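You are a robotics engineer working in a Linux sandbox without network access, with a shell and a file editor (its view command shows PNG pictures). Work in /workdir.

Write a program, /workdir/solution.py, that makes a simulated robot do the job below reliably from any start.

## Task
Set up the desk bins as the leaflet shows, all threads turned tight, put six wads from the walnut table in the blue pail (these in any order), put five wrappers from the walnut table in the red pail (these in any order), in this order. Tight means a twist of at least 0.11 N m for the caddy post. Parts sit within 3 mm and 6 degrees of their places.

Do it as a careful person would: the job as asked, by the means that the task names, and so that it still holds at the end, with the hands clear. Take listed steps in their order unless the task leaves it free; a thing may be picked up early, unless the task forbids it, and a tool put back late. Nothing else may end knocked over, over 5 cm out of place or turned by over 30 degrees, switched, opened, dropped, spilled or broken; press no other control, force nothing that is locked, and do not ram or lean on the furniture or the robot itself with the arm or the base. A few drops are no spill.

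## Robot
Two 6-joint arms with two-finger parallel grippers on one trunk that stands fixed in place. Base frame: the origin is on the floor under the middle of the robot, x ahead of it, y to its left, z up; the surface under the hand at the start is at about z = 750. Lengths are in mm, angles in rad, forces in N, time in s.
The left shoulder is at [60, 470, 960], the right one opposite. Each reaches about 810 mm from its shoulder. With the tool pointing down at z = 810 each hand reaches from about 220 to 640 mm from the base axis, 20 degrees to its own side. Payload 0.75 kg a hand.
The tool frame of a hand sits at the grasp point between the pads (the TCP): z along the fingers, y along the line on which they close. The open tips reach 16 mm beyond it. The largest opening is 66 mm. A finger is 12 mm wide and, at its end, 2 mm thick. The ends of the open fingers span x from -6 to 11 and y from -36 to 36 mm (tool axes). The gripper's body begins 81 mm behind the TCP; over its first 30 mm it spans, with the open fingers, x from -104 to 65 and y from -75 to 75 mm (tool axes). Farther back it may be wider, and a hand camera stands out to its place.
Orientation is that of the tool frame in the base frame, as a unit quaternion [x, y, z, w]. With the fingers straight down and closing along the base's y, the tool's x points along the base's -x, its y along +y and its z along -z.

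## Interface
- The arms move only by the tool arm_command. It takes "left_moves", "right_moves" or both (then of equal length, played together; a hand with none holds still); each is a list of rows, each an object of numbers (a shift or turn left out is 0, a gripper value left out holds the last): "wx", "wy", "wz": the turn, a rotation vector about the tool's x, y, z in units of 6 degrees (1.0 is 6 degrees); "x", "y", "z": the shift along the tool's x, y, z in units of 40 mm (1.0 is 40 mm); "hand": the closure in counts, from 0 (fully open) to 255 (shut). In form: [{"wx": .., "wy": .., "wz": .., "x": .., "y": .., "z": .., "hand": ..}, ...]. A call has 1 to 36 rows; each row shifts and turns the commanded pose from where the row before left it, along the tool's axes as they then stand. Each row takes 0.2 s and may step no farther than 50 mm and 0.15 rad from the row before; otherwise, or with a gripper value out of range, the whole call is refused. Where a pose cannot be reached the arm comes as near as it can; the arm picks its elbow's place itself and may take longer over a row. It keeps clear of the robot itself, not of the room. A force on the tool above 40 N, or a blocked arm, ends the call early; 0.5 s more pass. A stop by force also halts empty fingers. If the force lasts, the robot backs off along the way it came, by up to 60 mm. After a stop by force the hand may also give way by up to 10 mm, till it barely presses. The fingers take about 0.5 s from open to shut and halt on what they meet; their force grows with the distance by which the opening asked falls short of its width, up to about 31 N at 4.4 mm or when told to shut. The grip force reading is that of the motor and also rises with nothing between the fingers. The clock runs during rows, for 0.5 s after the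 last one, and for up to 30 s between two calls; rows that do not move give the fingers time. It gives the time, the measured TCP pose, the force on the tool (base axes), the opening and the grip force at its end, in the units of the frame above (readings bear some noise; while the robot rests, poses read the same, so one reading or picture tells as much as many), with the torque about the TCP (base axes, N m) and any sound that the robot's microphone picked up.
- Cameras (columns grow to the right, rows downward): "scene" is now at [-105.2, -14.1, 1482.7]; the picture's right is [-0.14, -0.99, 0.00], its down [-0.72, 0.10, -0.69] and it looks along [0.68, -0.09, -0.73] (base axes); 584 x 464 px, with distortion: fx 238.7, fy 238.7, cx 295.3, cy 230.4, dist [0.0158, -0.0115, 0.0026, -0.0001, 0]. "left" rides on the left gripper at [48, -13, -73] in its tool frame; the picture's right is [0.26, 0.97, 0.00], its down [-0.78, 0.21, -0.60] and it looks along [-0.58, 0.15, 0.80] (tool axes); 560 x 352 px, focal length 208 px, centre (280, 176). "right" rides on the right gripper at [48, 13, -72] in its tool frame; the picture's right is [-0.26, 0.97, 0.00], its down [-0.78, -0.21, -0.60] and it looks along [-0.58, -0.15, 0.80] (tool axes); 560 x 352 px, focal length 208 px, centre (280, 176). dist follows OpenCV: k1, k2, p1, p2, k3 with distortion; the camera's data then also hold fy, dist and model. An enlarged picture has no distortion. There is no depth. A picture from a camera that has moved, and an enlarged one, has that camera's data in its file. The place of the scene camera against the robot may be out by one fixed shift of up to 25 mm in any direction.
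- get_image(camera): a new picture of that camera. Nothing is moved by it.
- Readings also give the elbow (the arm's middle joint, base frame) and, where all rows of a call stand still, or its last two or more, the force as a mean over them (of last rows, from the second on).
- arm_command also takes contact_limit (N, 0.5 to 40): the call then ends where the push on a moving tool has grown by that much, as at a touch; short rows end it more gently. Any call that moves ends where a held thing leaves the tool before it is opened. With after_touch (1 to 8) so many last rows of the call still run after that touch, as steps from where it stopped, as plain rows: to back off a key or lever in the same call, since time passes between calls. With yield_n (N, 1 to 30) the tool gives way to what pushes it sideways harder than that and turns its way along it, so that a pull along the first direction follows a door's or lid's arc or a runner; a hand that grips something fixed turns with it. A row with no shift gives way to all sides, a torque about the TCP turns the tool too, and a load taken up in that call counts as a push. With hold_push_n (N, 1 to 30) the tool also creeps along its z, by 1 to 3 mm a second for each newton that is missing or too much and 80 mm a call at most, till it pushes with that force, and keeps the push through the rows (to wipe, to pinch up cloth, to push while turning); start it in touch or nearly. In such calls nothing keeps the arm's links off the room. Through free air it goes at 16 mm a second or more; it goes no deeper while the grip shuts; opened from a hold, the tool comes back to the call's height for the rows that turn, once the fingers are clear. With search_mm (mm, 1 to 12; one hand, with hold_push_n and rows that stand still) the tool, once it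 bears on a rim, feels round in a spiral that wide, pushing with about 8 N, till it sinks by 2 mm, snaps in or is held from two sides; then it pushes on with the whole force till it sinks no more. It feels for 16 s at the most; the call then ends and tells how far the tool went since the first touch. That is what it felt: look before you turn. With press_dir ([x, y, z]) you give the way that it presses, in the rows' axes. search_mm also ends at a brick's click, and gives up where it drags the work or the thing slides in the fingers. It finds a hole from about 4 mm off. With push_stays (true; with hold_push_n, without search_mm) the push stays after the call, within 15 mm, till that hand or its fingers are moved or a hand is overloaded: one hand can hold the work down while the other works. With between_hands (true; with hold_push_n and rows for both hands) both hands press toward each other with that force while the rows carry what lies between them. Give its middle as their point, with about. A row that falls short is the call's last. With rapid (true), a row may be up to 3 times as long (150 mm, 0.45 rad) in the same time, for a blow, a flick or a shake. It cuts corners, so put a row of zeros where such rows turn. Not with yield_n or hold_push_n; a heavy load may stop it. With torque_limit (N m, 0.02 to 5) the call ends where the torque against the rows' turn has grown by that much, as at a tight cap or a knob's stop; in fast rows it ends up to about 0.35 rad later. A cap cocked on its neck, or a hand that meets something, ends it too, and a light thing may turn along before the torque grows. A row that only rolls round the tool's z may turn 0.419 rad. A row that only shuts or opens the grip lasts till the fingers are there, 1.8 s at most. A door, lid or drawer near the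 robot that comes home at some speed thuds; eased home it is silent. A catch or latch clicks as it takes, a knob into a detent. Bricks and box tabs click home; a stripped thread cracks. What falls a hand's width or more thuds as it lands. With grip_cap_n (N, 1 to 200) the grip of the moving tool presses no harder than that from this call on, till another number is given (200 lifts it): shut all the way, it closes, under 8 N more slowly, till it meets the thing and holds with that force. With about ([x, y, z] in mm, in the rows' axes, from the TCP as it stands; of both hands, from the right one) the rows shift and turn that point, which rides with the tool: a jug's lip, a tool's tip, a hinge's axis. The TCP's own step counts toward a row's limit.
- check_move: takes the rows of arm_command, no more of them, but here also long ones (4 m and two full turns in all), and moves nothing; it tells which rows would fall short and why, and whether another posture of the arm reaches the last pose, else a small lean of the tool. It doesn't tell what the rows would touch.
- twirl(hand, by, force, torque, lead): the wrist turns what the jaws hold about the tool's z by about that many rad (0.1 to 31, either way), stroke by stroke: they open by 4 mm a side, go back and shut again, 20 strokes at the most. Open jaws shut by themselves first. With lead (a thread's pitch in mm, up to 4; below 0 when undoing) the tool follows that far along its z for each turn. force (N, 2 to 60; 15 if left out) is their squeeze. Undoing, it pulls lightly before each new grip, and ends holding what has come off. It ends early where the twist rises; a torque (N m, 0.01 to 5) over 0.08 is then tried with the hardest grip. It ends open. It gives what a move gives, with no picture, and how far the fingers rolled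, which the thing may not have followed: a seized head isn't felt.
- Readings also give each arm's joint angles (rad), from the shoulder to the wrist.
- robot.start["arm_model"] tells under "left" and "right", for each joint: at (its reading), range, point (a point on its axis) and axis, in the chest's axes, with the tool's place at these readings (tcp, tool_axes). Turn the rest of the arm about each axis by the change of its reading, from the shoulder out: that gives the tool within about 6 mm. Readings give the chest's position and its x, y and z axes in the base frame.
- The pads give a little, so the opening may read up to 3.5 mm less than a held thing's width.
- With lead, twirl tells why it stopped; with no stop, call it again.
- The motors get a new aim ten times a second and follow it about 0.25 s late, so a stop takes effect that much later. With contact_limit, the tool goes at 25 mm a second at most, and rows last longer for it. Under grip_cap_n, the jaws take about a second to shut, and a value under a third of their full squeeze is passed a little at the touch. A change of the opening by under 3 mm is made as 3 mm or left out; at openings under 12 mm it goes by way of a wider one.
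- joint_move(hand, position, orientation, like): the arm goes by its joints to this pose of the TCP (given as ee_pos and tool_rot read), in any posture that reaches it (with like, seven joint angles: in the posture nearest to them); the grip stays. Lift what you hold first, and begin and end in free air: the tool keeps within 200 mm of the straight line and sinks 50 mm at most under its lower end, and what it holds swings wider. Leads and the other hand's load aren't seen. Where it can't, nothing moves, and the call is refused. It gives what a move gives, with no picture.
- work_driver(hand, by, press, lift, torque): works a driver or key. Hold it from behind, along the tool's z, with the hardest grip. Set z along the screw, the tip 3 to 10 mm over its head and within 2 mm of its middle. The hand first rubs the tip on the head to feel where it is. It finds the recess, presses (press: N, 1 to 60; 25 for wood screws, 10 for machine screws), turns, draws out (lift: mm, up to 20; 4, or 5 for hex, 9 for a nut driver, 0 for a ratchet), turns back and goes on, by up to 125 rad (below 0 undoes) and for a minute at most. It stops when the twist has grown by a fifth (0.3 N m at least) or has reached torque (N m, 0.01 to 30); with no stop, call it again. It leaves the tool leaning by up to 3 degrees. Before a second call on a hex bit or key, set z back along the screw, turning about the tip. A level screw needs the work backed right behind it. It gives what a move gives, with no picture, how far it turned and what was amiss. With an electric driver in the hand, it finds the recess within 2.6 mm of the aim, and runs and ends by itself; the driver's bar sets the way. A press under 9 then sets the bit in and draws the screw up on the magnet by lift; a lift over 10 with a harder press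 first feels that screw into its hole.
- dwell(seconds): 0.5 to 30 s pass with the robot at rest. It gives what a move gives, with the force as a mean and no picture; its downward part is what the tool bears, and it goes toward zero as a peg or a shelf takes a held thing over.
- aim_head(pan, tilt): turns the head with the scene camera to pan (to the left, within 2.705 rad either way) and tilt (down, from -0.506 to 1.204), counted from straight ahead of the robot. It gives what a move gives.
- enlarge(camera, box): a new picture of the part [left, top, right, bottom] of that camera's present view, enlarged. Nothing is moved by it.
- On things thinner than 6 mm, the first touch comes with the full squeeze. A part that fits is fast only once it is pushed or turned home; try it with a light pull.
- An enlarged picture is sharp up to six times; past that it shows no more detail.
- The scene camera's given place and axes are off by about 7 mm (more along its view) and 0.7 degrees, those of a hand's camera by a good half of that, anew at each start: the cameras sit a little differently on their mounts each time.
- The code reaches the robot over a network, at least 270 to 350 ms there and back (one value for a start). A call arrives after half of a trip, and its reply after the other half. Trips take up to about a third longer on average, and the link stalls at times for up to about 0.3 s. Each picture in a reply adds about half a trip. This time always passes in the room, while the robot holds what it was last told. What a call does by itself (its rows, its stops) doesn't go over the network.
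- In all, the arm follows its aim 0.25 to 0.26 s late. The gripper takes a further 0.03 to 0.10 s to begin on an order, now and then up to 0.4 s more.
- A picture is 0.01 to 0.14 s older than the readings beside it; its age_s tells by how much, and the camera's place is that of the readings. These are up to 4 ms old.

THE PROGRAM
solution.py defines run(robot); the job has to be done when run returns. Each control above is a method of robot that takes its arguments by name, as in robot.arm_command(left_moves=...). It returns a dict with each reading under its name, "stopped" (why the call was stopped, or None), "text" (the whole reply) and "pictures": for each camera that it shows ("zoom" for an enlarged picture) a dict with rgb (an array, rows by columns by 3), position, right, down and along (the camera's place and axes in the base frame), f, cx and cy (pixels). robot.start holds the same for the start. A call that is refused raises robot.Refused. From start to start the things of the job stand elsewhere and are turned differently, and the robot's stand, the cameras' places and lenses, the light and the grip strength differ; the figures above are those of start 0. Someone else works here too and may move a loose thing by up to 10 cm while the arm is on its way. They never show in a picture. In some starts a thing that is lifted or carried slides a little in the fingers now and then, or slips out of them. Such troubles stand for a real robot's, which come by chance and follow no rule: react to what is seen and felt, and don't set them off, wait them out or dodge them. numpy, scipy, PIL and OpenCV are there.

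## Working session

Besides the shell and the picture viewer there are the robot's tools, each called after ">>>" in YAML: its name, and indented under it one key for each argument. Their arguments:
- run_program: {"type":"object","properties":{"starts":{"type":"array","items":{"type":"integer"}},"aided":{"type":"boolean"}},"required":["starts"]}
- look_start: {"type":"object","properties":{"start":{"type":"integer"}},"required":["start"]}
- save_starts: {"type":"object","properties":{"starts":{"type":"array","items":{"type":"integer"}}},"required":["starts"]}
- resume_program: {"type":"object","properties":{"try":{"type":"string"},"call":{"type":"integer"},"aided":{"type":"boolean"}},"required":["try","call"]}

Start 0 reads:
time_s: 0.0
left_ee_pos: [350.4, 25.4, 958.5]
left_tool_rot: [0.003, 1.0, 0.008, -0.006]
left_contact_force: [-0.5, 0.5, 0.0]
left_wrist_torque: [-0.01, -0.02, -0.01]
left_grip_width: 66.0
left_grasp_force: 0.1
left_joint angles: [0.991, 0.679, 0.0, 0.885, 0.003, 1.597, 0.986]
left_elbow: [189.1, 273.8, 1156.0]
right_ee_pos: [325.2, -313.4, 1070.1]
right_tool_rot: [-0.001, 1.0, -0.004, -0.005]
right_contact_force: [0.0, 0.0, 0.3]
right_wrist_torque: [-0.01, 0.0, 0.0]
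right_grip_width: 66.0
right_grasp_force: 0.1
right_joint angles: [0.536, -0.161, 0.0, 1.717, -0.002, 1.599, 0.532]
right_elbow: [69.1, -464.9, 1265.9]
chest position: [0.1, 0.2, 960.0]
chest axes: [[1.0, 0.0, 0.0], [0.0, 1.0, 0.0], [0.0, 0.0, 1.0]]
head pan, tilt: [-0.138, 0.813]
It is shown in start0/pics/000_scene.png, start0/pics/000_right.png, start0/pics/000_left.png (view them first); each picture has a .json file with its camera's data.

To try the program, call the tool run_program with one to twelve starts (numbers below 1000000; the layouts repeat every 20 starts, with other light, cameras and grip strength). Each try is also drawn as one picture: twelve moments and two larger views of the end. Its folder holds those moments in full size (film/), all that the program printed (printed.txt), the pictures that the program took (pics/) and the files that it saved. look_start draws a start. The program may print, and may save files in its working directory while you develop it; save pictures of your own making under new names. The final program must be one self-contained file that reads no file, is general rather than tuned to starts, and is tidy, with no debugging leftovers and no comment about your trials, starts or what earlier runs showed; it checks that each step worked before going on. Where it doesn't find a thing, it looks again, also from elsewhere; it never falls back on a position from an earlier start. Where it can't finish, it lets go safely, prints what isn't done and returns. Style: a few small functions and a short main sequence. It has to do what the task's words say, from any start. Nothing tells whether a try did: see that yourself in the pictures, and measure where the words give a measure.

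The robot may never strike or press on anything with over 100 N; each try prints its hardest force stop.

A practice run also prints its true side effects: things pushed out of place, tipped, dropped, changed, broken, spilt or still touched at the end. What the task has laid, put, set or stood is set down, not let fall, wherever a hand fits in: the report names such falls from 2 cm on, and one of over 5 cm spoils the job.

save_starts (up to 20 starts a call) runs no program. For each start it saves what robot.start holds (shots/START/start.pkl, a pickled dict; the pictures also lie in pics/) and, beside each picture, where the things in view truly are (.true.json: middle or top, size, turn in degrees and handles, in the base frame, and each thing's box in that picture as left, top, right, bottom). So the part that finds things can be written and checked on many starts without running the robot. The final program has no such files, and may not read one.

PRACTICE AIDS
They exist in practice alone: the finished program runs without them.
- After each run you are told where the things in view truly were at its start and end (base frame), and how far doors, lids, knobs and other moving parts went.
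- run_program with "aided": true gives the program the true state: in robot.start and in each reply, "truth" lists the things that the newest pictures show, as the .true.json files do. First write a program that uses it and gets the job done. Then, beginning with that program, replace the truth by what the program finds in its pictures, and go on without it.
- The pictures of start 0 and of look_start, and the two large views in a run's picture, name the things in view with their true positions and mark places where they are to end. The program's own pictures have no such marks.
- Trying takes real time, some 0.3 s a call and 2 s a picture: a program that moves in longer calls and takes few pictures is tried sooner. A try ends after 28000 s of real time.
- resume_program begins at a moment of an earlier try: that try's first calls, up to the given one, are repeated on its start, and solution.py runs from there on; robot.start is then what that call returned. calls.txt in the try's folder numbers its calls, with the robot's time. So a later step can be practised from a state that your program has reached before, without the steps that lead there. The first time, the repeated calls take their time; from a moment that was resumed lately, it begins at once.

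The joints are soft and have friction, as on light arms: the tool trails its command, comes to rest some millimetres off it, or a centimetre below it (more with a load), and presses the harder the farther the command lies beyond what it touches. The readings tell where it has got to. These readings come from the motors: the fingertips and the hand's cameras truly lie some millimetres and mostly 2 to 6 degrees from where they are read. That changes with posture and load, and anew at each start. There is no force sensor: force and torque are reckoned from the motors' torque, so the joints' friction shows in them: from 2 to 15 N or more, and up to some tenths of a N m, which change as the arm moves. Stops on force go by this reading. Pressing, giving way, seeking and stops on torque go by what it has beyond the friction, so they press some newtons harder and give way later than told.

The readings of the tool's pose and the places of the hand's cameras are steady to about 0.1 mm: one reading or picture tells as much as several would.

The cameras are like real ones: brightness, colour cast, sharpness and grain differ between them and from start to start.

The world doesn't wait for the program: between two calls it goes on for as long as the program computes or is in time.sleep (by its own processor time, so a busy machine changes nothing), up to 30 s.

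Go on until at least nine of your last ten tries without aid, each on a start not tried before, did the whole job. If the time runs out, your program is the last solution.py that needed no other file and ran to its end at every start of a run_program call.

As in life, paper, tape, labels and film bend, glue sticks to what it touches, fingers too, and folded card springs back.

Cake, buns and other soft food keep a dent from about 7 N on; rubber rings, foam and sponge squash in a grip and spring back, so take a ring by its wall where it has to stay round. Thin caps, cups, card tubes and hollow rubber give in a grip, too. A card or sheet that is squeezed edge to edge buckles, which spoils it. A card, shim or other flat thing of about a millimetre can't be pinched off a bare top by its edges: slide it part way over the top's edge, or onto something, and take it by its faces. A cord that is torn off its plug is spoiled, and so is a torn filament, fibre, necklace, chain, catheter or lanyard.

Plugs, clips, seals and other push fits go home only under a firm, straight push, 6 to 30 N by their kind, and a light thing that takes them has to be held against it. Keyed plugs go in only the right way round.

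```bash
cd /workdir; ls -laR . | head -60; cat start0/pics/*.json; nproc; free -g; python3 -c "import cv2,scipy,numpy;print(cv2.__version__,scipy.__version__,numpy.__version__)"
```

```text
.:
total 16
drwxr-xr-x  4 agent agent 4096 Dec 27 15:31 .
drwxr-xr-x 22 root  root  4096 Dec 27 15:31 ..
drwxr-xr-x  2 agent agent 4096 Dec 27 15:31 pics
drwxr-xr-x  3 agent agent 4096 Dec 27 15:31 start0

./pics:
total 8
drwxr-xr-x 2 agent agent 4096 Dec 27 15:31 .
drwxr-xr-x 4 agent agent 4096 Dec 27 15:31 ..

./start0:
total 12
drwxr-xr-x 3 agent agent 4096 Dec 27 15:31 .
drwxr-xr-x 4 agent agent 4096 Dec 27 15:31 ..
drwxr-xr-x 2 agent agent 4096 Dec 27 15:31 pics

./start0/pics:
total 960
drwxr-xr-x 2 agent agent   4096 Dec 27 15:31 .
drwxr-xr-x 3 agent agent   4096 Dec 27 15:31 ..
-rw-r--r-- 1 agent agent    193 Jan  1  1970 000_left.json
-rw-r--r-- 1 agent agent 312776 Jan  1  1970 000_left.png
-rw-r--r-- 1 agent agent    198 Jan  1  1970 000_right.json
-rw-r--r-- 1 agent agent 238023 Jan  1  1970 000_right.png
-rw-r--r-- 1 agent agent    277 Jan  1  1970 000_scene.json
-rw-r--r-- 1 agent agent 403719 Jan  1  1970 000_scene.png
{"position": [303.8, 12.4, 1031.4], "right": [-0.252, 0.9675, 0.0174], "down": [0.7835, 0.1934, 0.5905], "along": [0.568, 0.1624, -0.8068], "f": 208.5, "cx": 280.0, "cy": 176.0, "age_s": 0.023}{"position": [277.8, -299.5, 1144.0], "right": [0.2529, 0.9674, -0.0111], "down": [0.7824, -0.1978, 0.5906], "along": [0.5691, -0.158, -0.8069], "f": 208.5, "cx": 280.0, "cy": 176.0, "age_s": 0.045}{"position": [-105.2, -14.1, 1482.7], "right": [-0.1367, -0.9906, 0.0], "down": [-0.7199, 0.0994, -0.6869], "along": [0.6805, -0.0939, -0.7267], "f": 238.7, "cx": 295.3, "cy": 230.4, "fy": 238.7, "dist": [0.0158, -0.0115, 0.0026, -0.0001, 0], "model": "radial", "age_s":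 0.053}2
               total        used        free      shared  buff/cache   available
Mem:               3           0           3           0           0           3
Swap:              0           0           0
4.12.0 1.16.1 2.3.5
```

View /workdir/start0/pics/000_scene.png

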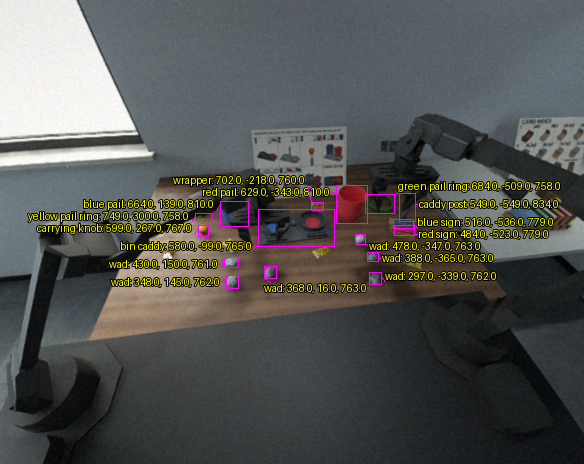

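View /workdir/start0/pics/000_left.png

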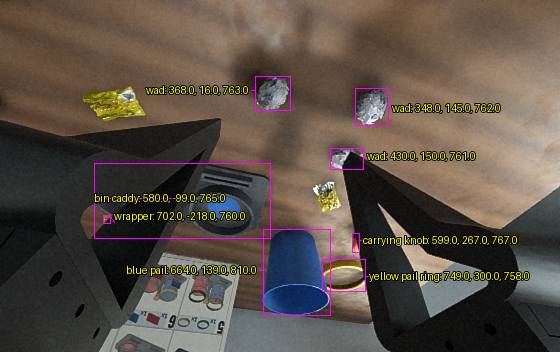

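View /workdir/start0/pics/000_right.png

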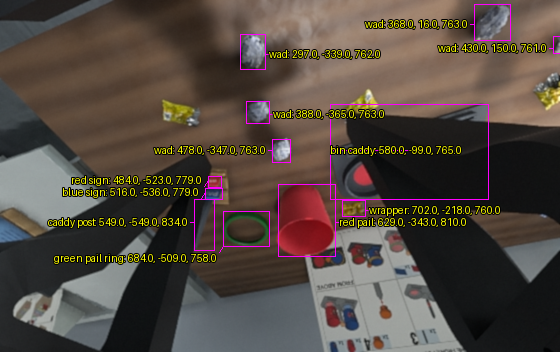

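```bash
cd /workdir; cat > solution.py <<'E'
import numpy as np, pickle
def run(robot):
    s=robot.start
    print({k:v for k,v in s.items() if k not in('pictures',)})
    for b in ([245,120,355,200],[245,120,305,170],[295,120,355,170],[245,155,305,200],[295,155,355,200],[250,195,345,255],[330,180,430,250],[180,190,270,250],[385,190,430,240]):
        r=robot.enlarge(camera='scene',box=b)
        z=r['pictures']['zoom']
        print({k:(v if k!='rgb' else v.shape) for k,v in z.items()})
    print(r['text'])
    print(r.keys())
E
```

```text
(no output)
```

>>> run_program:
  starts: [0]
  aided: true

```text
start 0: the program ran to its end; ended at 5 s after 9 calls; force stops 0; side effects: none; picture: runs/001_start0/film.png
truly, at the start (base frame, mm): bin caddy middle [580.0, -99.0, 765.0], turned -88.0 degrees; blue pail middle [664.0, 139.0, 810.0], turned 90.0 degrees; blue sign middle [516.0, -536.0, 779.0], turned -112.0 degrees; red pail middle [629.0, -343.0, 810.0], turned 171.0 degrees; red sign middle [484.0, -523.0, 779.0], turned -112.0 degrees; caddy post middle [549.0, -549.0, 834.0], turned 68.0 degrees; carrying knob middle [599.0, 267.0, 767.0], turned -85.0 degrees; yellow pail ring middle [749.0, 300.0, 758.0], turned -24.0 degrees; green pail ring middle [684.0, -509.0, 758.0], turned 98.0 degrees; wad middle [388.0, -365.0, 763.0], turned -69.0 degrees; wad middle [368.0, 16.0, 763.0], turned -30.0 degrees; wad middle [478.0, -347.0, 763.0], turned -31.0 degrees; wad middle [297.0, -339.0, 762.0], turned -31.0 degrees; wad middle [430.0, 150.0, 761.0], turned -76.0 degrees; wad middle [348.0, 145.0, 762.0], turned 12.0 degrees; wrapper middle [702.0, -218.0, 760.0], turned 90.0 degrees
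truly, at the end (base frame, mm): bin caddy middle [580.0, -99.0, 765.0], turned -88.0 degrees; blue pail middle [664.0, 139.0, 810.0], turned 90.0 degrees; blue sign middle [516.0, -536.0, 779.0], turned -112.0 degrees; red pail middle [629.0, -343.0, 810.0], turned 171.0 degrees; red sign middle [484.0, -523.0, 779.0], turned -112.0 degrees; caddy post middle [549.0, -549.0, 834.0], turned 68.0 degrees; carrying knob middle [599.0, 267.0, 767.0], turned -85.0 degrees; yellow pail ring middle [749.0, 300.0, 758.0], turned -24.0 degrees; green pail ring middle [684.0, -509.0, 758.0], turned 98.0 degrees; wad middle [388.0, -365.0, 763.0], turned -69.0 degrees; wad middle [368.0, 16.0, 763.0], turned -30.0 degrees; wad middle [478.0, -347.0, 763.0], turned -31.0 degrees; wad middle [297.0, -339.0, 762.0], turned -31.0 degrees; wad middle [430.0, 150.0, 761.0], turned -76.0 degrees; wad middle [348.0, 145.0, 762.0], turned 12.0 degrees; wrapper middle [702.0, -218.0, 760.0], turned 90.0 degrees
.0086], [-0.0106, -0.0087, -0.9999]]}}}
{'position': array([-105.2,  -14.1, 1482.7]), 'right': array([-0.1367, -0.9906,  0.    ]), 'down': array([-0.7199,  0.0994, -0.6869]), 'along': array([ 0.6805, -0.0939, -0.7267]), 'f': 1267.2, 'cx': 267.0, 'cy': 605.1, 'age_s': 0.053, 'rgb': (462, 584, 3)}
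{'position': array([-105.2,  -14.1, 1482.7]), 'right': array([-0.1367, -0.9906,  0.    ]), 'down': array([-0.7199,  0.0994, -0.6869]), 'along': array([ 0.6805, -0.0939, -0.7267]), 'f': 2203.3, 'cx': 479.2, 'cy': 1020.1, 'age_s': 0.048, 'rgb': (462, 584, 3)}
{'position': array([-105.2,  -14.1, 1482.7]), 'right': array([-0.1367, -0.9906,  0.    ]), 'down': array([-0.7199,  0.0994, -0.6869]), 'along': array([ 0.6805, -0.0939, -0.7267]), 'f': 2203.3, 'cx': 18.0, 'cy': 1020.1, 'age_s': 0.05, 'rgb': (462, 584, 3)}
{'position': array([-105.2,  -14.1, 1482.7]), 'right': array([-0.1367, -0.9906,  0.    ]), 'down': array([-0.7199,  0.0994, -0.6869]), 'along': array([ 0.6805, -0.0939, -0.7267]), 'f': 2322.0, 'cx': 489.3, 'cy': 746.1, 'age_s': 0.029, 'rgb': (462, 584, 3)}
{'position': array([-105.2,  -14.1, 1482.7]), 'right': array([-0.1367, -0.9906,  0.    ]), 'down': array([-0.7199,  0.0994, -0.6869]), 'along': array([ 0.6805, -0.0939, -0.7267]), 'f': 2322.0, 'cx': 3.2, 'cy': 746.1, 'age_s': 0.041, 'rgb': (462, 584, 3)}
{'position': array([-105.2,  -14.1, 1482.7]), 'right': array([-0.1367, -0.9906,  0.    ]), 'down': array([-0.7199,  0.0994, -0.6869]), 'along': array([ 0.6805, -0.0939, -0.7267]), 'f': 1467.4, 'cx': 278.3, 'cy': 264.5, 'age_s': 0.029, 'rgb': (462, 584, 3)}
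{'position': array([-105.2,  -14.1, 1482.7]), 'right': array([-0.1367, -0.9906,  0.    ]), 'down': array([-0.7199,  0.0994, -0.6869]), 'along': array([ 0.6805, -0.0939, -0.7267]), 'f': 1399.5, 'cx': -203.6, 'cy': 321.7, 'age_s': 0.048, 'rgb': (462, 584, 3)}
{'position': array([-105.2,  -14.1, 1482.7]), 'right': array([-0.1367, -0.9906,  0.    ]), 'down': array([-0.7199,  0.0994, -0.6869]), 'along': array([ 0.6805, -0.0939, -0.7267]), 'f': 1553.9, 'cx': 748.2, 'cy': 298.6, 'age_s': 0.053, 'rgb': (462, 584, 3)}
{'position': array([-105.2,  -14.1, 1482.7]), 'right': array([-0.1367, -0.9906,  0.    ]), 'down': array([-0.7199,  0.0994, -0.6869]), 'along': array([ 0.6805, -0.0939, -0.7267]), 'f': 2207.1, 'cx': -743.0, 'cy': 374.4, 'age_s': 0.025, 'rgb': (462, 584, 3)}
9.25 times; it has an f, cx and cy of its own
dict_keys(['stopped', 'text', '9.25 times; it has an f, cx and cy of its own', 'truth', 'pictures'])
```

>>> save_starts:
  starts: [0,1,2,3,4,5,6,7,8,9,10,11,12,13,14,15,16,17,18,19]

```text
shots/0: start.pkl, pics/000_scene.true.json, pics/000_right.true.json, pics/000_left.true.json
shots/1: start.pkl, pics/000_scene.true.json, pics/000_right.true.json, pics/000_left.true.json
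shots/2: start.pkl, pics/000_scene.true.json, pics/000_right.true.json, pics/000_left.true.json
shots/3: start.pkl, pics/000_scene.true.json, pics/000_right.true.json, pics/000_left.true.json
shots/4: start.pkl, pics/000_scene.true.json, pics/000_right.true.json, pics/000_left.true.json
shots/5: start.pkl, pics/000_scene.true.json, pics/000_right.true.json, pics/000_left.true.json
shots/6: start.pkl, pics/000_scene.true.json, pics/000_right.true.json, pics/000_left.true.json
shots/7: start.pkl, pics/000_scene.true.json, pics/000_right.true.json, pics/000_left.true.json
shots/8: start.pkl, pics/000_scene.true.json, pics/000_right.true.json, pics/000_left.true.json
shots/9: start.pkl, pics/000_scene.true.json, pics/000_right.true.json, pics/000_left.true.json
shots/10: start.pkl, pics/000_scene.true.json, pics/000_right.true.json, pics/000_left.true.json
shots/11: start.pkl, pics/000_scene.true.json, pics/000_right.true.json, pics/000_left.true.json
shots/12: start.pkl, pics/000_scene.true.json, pics/000_right.true.json, pics/000_left.true.json
shots/13: start.pkl, pics/000_scene.true.json, pics/000_right.true.json, pics/000_left.true.json
shots/14: start.pkl, pics/000_scene.true.json, pics/000_right.true.json, pics/000_left.true.json
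shots/15: start.pkl, pics/000_scene.true.json, pics/000_right.true.json, pics/000_left.true.json
shots/16: start.pkl, pics/000_scene.true.json, pics/000_right.true.json, pics/000_left.true.json
shots/17: start.pkl, pics/000_scene.true.json, pics/000_right.true.json, pics/000_left.true.json
shots/18: start.pkl, pics/000_scene.true.json, pics/000_right.true.json, pics/000_left.true.json
shots/19: start.pkl, pics/000_scene.true.json, pics/000_right.true.json, pics/000_left.true.json
```

```bash
cd /workdir; ls -R runs | head -50; cat runs/001_start0/printed.txt | head -c 9000; cat shots/0/pics/000_scene.true.json
```

```text
runs:
001_start0

runs/001_start0:
calls.txt
film
film.png
pics
printed.txt
solution.py

runs/001_start0/film:
00_0s.png
01_0s.png
02_0s.png
03_0s.png
04_0s.png
05_0s.png
06_5s.png
07_5s.png
08_5s.png
09_5s.png
10_5s.png
11_5s.png

runs/001_start0/pics:
000_left.json
000_left.png
000_right.json
000_right.png
000_scene.json
000_scene.png
001_zoom.json
001_zoom.png
002_zoom.json
002_zoom.png
003_zoom.json
003_zoom.png
004_zoom.json
004_zoom.png
005_zoom.json
005_zoom.png
006_zoom.json
006_zoom.png
007_zoom.json
007_zoom.png
008_zoom.json
008_zoom.png
009_zoom.json
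009_zoom.png
{'stopped': None, 'text': 'time_s: 0.0\nleft_ee_pos: [350.4, 25.4, 958.5]\nleft_tool_rot: [0.003, 1.0, 0.008, -0.006]\nleft_contact_force: [-0.5, 0.5, 0.0]\nleft_wrist_torque: [-0.01, -0.02, -0.01]\nleft_grip_width: 66.0\nleft_grasp_force: 0.1\nleft_joint angles: [0.991, 0.679, 0.0, 0.885, 0.003, 1.597, 0.986]\nleft_elbow: [189.1, 273.8, 1156.0]\nright_ee_pos: [325.2, -313.4, 1070.1]\nright_tool_rot: [-0.001, 1.0, -0.004, -0.005]\nright_contact_force: [0.0, 0.0, 0.3]\nright_wrist_torque: [-0.01, 0.0, 0.0]\nright_grip_width: 66.0\nright_grasp_force: 0.1\nright_joint angles: [0.536, -0.161, 0.0, 1.717, -0.002, 1.599, 0.532]\nright_elbow: [69.1, -464.9, 1265.9]\nchest position: [0.1, 0.2, 960.0]\nchest axes: [[1.0, 0.0, 0.0], [0.0, 1.0, 0.0], [0.0, 0.0, 1.0]]\nhead pan, tilt: [-0.138, 0.813]', 'time_s': 0.0, 'left_ee_pos': [350.4, 25.4, 958.5], 'left_tool_rot': [0.003, 1.0, 0.008, -0.006], 'left_contact_force': [-0.5, 0.5, 0.0], 'left_wrist_torque': [-0.01, -0.02, -0.01], 'left_grip_width': 66.0, 'left_grasp_force': 0.1, 'left_joint angles': [0.991, 0.679, 0.0, 0.885, 0.003, 1.597, 0.986], 'left_elbow': [189.1, 273.8, 1156.0], 'right_ee_pos': [325.2, -313.4, 1070.1], 'right_tool_rot': [-0.001, 1.0, -0.004, -0.005], 'right_contact_force': [0.0, 0.0, 0.3], 'right_wrist_torque': [-0.01, 0.0, 0.0], 'right_grip_width': 66.0, 'right_grasp_force': 0.1, 'right_joint angles': [0.536, -0.161, 0.0, 1.717, -0.002, 1.599, 0.532], 'right_elbow': [69.1, -464.9, 1265.9], 'chest position': [0.1, 0.2, 960.0], 'chest axes': [[1.0, 0.0, 0.0], [0.0, 1.0, 0.0], [0.0, 0.0, 1.0]], 'head pan, tilt': [-0.138, 0.813], 'truth': [{'name': 'bin caddy', 'centre': [580.0, -99.0, 765.0], 'size': [300.0, 148.0, 30.0], 'yaw': -88.0, 'tilt': 0, 'foot_top_z': [750.0, 780.0]}, {'name': 'blue pail',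 'centre': [664.0, 139.0, 810.0], 'size': [116.0, 116.0, 120.0], 'yaw': 90.0, 'tilt': 0, 'foot_top_z': [750.0, 870.0]}, {'name': 'blue sign', 'centre': [516.0, -536.0, 779.0], 'size': [70.0, 4.0, 42.0], 'yaw': -112.0, 'tilt': 0, 'foot_top_z': [758.0, 800.0]}, {'name': 'red pail', 'centre': [629.0, -343.0, 810.0], 'size': [116.0, 116.0, 120.0], 'yaw': 171.0, 'tilt': 0, 'foot_top_z': [750.0, 870.0]}, {'name': 'red sign', 'centre': [484.0, -523.0, 779.0], 'size': [70.0, 4.0, 42.0], 'yaw': -112.0, 'tilt': 0, 'foot_top_z': [758.0, 800.0]}, {'name': 'caddy post', 'centre': [549.0, -549.0, 834.0], 'size': [22.0, 22.0, 152.0], 'yaw': 68.0, 'tilt': 0, 'foot_top_z': [758.0, 910.0]}, {'name': 'carrying knob', 'centre': [599.0, 267.0, 767.0], 'size': [40.0, 40.0, 34.0], 'yaw': -85.0, 'tilt': 0, 'foot_top_z': [750.0, 784.0]}, {'name': 'yellow pail ring', 'centre': [749.0, 300.0, 758.0], 'size': [126.0, 126.0, 16.0], 'yaw': -24.0, 'tilt': 0, 'foot_top_z': [750.0, 766.0]}, {'name': 'green pail ring', 'centre': [684.0, -509.0, 758.0], 'size': [126.0, 126.0, 16.0], 'yaw': 98.0, 'tilt': 0, 'foot_top_z': [750.0, 766.0]}, {'name': 'wad', 'centre': [388.0, -365.0, 763.0], 'size': [42.0, 33.0, 26.0], 'yaw': -69.0, 'tilt': 0, 'foot_top_z': [750.0, 776.0]}, {'name': 'wad', 'centre': [368.0, 16.0, 763.0], 'size': [43.0, 34.0, 26.0], 'yaw': -30.0, 'tilt': 0, 'foot_top_z': [750.0, 776.0]}, {'name': 'wad', 'centre': [478.0, -347.0, 763.0], 'size': [47.0, 34.0, 26.0], 'yaw': -31.0, 'tilt': 0, 'foot_top_z': [750.0, 776.0]}, {'name': 'wad', 'centre': [297.0, -339.0, 762.0], 'size': [46.0, 36.0, 25.0], 'yaw': -31.0, 'tilt': 0, 'foot_top_z': [750.0, 775.0]}, {'name': 'wad', 'centre': [430.0, 150.0, 761.0], 'size': [45.0, 33.0, 23.0], 'yaw': -76.0, 'tilt': 0, 'foot_top_z': [750.0, 773.0]}, {'name': 'wad',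 'centre': [348.0, 145.0, 762.0], 'size': [45.0, 36.0, 23.0], 'yaw': 12.0, 'tilt': 0, 'foot_top_z': [750.0, 773.0]}, {'name': 'wrapper', 'centre': [702.0, -218.0, 760.0], 'size': [59.0, 40.0, 20.0], 'yaw': 90.0, 'tilt': 0, 'foot_top_z': [750.0, 770.0]}], 'arm_model': {'left': {'at': [0.99135, 0.67928, 0.0, 0.88436, 0.00279, 1.59785, 0.98541], 'range': [[-3.05433, 3.05433], [-1.81514, 1.22173], [0.0, 0.0], [0.03491, 3.10669], [-3.05433, 3.05433], [-1.8326, 2.19911], [-3.05433, 3.05433]], 'point': [[60.0, 470.0, -48.1], [60.0, 470.0, 0.0], [60.0, 470.0, 0.0], [188.6, 273.5, 196.0], [298.1, 106.2, 197.4], [352.8, 22.5, 198.1], [351.4, 24.1, 93.4]], 'axis': [[0.0, 0.0, -1.0], [0.8368, 0.5476, 0.0], [0.0, 0.0, 0.0], [0.8368, 0.5476, 0.0], [-0.5476, 0.8367, -0.0071], [0.8368, 0.5475, -0.0028], [0.0132, -0.0151, 0.9998]], 'slides': [False, False, False, False, False, False, False], 'tcp': [350.3, 25.5, -1.6], 'tool_axes': [[-0.9999, 0.005, 0.0125], [0.0052, 0.9999, 0.015], [-0.0124, 0.0151, -0.9998]]}, 'right': {'at': [0.53512, -0.16074, 0.0, 1.71723, -0.00157, 1.59942, 0.53215], 'range': [[-3.05433, 3.05433], [-1.81514, 1.22173], [0.0, 0.0], [0.03491, 3.10669], [-3.05433, 3.05433], [-1.8326, 2.19911], [-3.05433, 3.05433]], 'point': [[60.0, -470.0, -48.0], [60.0, -470.0, 0.0], [60.0, -470.0, 0.0], [69.2, -464.5, 305.7], [241.3, -362.5, 308.5], [327.3, -311.6, 310.0], [326.1, -312.5, 205.2]], 'axis': [[0.0, 0.0, 1.0], [-0.5099, 0.8602, 0.0], [0.0, 0.0, 0.0], [-0.5099, 0.8602, 0.0], [0.8601, 0.5099, 0.0144], [-0.5099, 0.8602, -0.0016], [-0.0114, -0.0087, -0.9999]], 'slides': [False, False, False, False, False, False, False], 'tcp': [325.1, -313.3, 110.3], 'tool_axes': [[-0.9999, -0.0021, 0.0106], [-0.0022, 1.0, -0.0086], [-0.0106, -0.0087, -0.9999]]}}}
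{'position': array([-105.2,  -14.1, 1482.7]), 'right': array([-0.1367, -0.9906,  0.    ]), 'down': array([-0.7199,  0.0994, -0.6869]), 'along': array([ 0.6805, -0.0939, -0.7267]), 'f': 1267.2, 'cx': 267.0, 'cy': 605.1, 'age_s': 0.053, 'rgb': (462, 584, 3)}
{'position': array([-105.2,  -14.1, 1482.7]), 'right': array([-0.1367, -0.9906,  0.    ]), 'down': array([-0.7199,  0.0994, -0.6869]), 'along': array([ 0.6805, -0.0939, -0.7267]), 'f': 2203.3, 'cx': 479.2, 'cy': 1020.1, 'age_s': 0.048, 'rgb': (462, 584, 3)}
{'position': array([-105.2,  -14.1, 1482.7]), 'right': array([-0.1367, -0.9906,  0.    ]), 'down': array([-0.7199,  0.0994, -0.6869]), 'along': array([ 0.6805, -0.0939, -0.7267]), 'f': 2203.3, 'cx': 18.0, 'cy': 1020.1, 'age_s': 0.05, 'rgb': (462, 584, 3)}
{'position': array([-105.2,  -14.1, 1482.7]), 'right': array([-0.1367, -0.9906,  0.    ]), 'down': array([-0.7199,  0.0994, -0.6869]), 'along': array([ 0.6805, -0.0939, -0.7267]), 'f': 2322.0, 'cx': 489.3, 'cy': 746.1, 'age_s': 0.029, 'rgb': (462, 584, 3)}
{'position': array([-105.2,  -14.1, 1482.7]), 'right': array([-0.1367, -0.9906,  0.    ]), 'down': array([-0.7199,  0.0994, -0.6869]), 'along': array([ 0.6805, -0.0939, -0.7267]), 'f': 2322.0, 'cx': 3.2, 'cy': 746.1, 'age_s': 0.041, 'rgb': (462, 584, 3)}
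{'position': array([-105.2,  -14.1, 1482.7]), 'right': array([-0.1367, -0.9906,  0.    ]), 'down': array([-0.7199,  0.0994, -0.6869]), 'along': array([ 0.6805, -0.0939, -0.7267]), 'f': 1467.4, 'cx': 278.3, 'cy': 264.5, 'age_s': 0.029, 'rgb': (462, 584, 3)}
{'position': array([-105.2,  -14.1, 1482.7]), 'right': array([-0.1367, -0.9906,  0.    ]), 'down': array([-0.7199,  0.0994, -0.6869]), 'along': array([ 0.6805, -0.0939, -0.7267]), 'f': 1399.5, 'cx': -203.6, 'cy': 321.7, 'age_s': 0.048, 'rgb': (462, 584, 3)}
{'position': array([-105.2,  -14.1, 1482.7]), 'right': array([-0.1367, -0.9906,  0.    ]), 'down': array([-0.7199,  0.0994, -0.6869]), 'along': array([ 0.6805, -0.0939, -0.7267]), 'f': 1553.9, 'cx': 748.2, 'cy': 298.6, 'age_s': 0.053, 'rgb': (462, 584, 3)}
{'position': array([-105.2,  -14.1, 1482.7]), 'right': array([-0.1367, -0.9906,  0.    ]), 'down': array([-0.7199,  0.0994, -0.6869]), 'along': array([ 0.6805, -0.0939, -0.7267]), 'f': 2207.1, 'cx': -743.0, 'cy': 374.4, 'age_s': 0.025, 'rgb': (462, 584, 3)}
9.25 times; it has an f, cx and cy of its own
dict_keys(['stopped', 'text', '9.25 times; it has an f, cx and cy of its own', 'truth', 'pictures'])
{"time_s": 0.0, "things": [{"name": "bin caddy", "centre": [580.0, -99.0, 765.0], "size": [300.0, 148.0, 30.0], "yaw": -88.0, "tilt": 0, "foot_top_z": [750.0, 780.0], "box": [258, 209, 334, 246]}, {"name": "blue pail", "centre": [664.0, 139.0, 810.0], "size": [116.0, 116.0, 120.0], "yaw": 90.0, "tilt": 0, "foot_top_z": [750.0, 870.0], "box": [220, 201, 248, 226]}, {"name": "blue sign", "centre": [516.0, -536.0, 779.0], "size": [70.0, 4.0, 42.0], "yaw": -112.0, "tilt": 0, "foot_top_z": [758.0, 800.0], "box": [393, 219, 413, 228]}, {"name": "red pail", "centre": [629.0, -343.0, 810.0], "size": [116.0, 116.0, 120.0], "yaw":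 171.0, "tilt": 0, "foot_top_z": [750.0, 870.0], "box": [336, 185, 367, 223]}, {"name": "red sign", "centre": [484.0, -523.0, 779.0], "size": [70.0, 4.0, 42.0], "yaw": -112.0, "tilt": 0, "foot_top_z": [758.0, 800.0], "box": [394, 225, 414, 235]}, {"name": "caddy post", "centre": [549.0, -549.0, 834.0], "size": [22.0, 22.0, 152.0], "yaw": 68.0, "tilt": 0, "foot_top_z": [758.0, 910.0], "box": [399, 193, 415, 221]}, {"name": "carrying knob", "centre": [599.0, 267.0, 767.0], "size": [40.0, 40.0, 34.0], "yaw": -85.0, "tilt": 0, "foot_top_z": [750.0, 784.0], "box": [198, 225, 208, 236]}, {"name": "yellow pail ring", "centre": [749.0, 300.0, 758.0], "size": [126.0, 126.0, 16.0], "yaw": -24.0, "tilt": 0, "foot_top_z": [750.0, 766.0], "box": [195, 213, 212, 219]}, {"name": "green pail ring", "centre": [684.0, -509.0, 758.0], "size": [126.0, 126.0, 16.0], "yaw": 98.0, "tilt": 0, "foot_top_z": [750.0, 766.0], "box": [365, 194, 394, 213]}, {"name": "wad", "centre": [388.0, -365.0, 763.0], "size": [42.0, 33.0, 26.0], "yaw": -69.0, "tilt": 0, "foot_top_z": [750.0, 776.0], "box": [367, 252, 378, 261]}, {"name": "wad", "centre": [368.0, 16.0, 763.0], "size": [43.0, 34.0, 26.0], "yaw": -30.0, "tilt": 0, "foot_top_z": [750.0, 776.0], "box": [264, 266, 276, 278]}, {"name": "wad", "centre": [478.0, -347.0, 763.0], "size": [47.0, 34.0, 26.0], "yaw": -31.0, "tilt": 0, "foot_top_z": [750.0, 776.0], "box": [355, 234, 365, 244]}, {"name": "wad", "centre": [297.0, -339.0, 762.0], "size": [46.0, 36.0, 25.0], "yaw": -31.0, "tilt": 0, "foot_top_z": [750.0, 775.0], "box": [369, 272, 381, 284]}, {"name": "wad", "centre": [430.0, 150.0, 761.0], "size": [45.0, 33.0, 23.0], "yaw": -76.0, "tilt": 0, "foot_top_z": [750.0, 773.0], "box": [224, 257, 238, 267]}, {"name": "wad", "centre": [348.0, 145.0, 762.0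], "size": [45.0, 36.0, 23.0], "yaw": 12.0, "tilt": 0, "foot_top_z": [750.0, 773.0], "box": [226, 275, 238, 288]}, {"name": "wrapper", "centre": [702.0, -218.0, 760.0], "size": [59.0, 40.0, 20.0], "yaw": 90.0, "tilt": 0, "foot_top_z": [750.0, 770.0], "box": [311, 202, 323, 210]}]}
```

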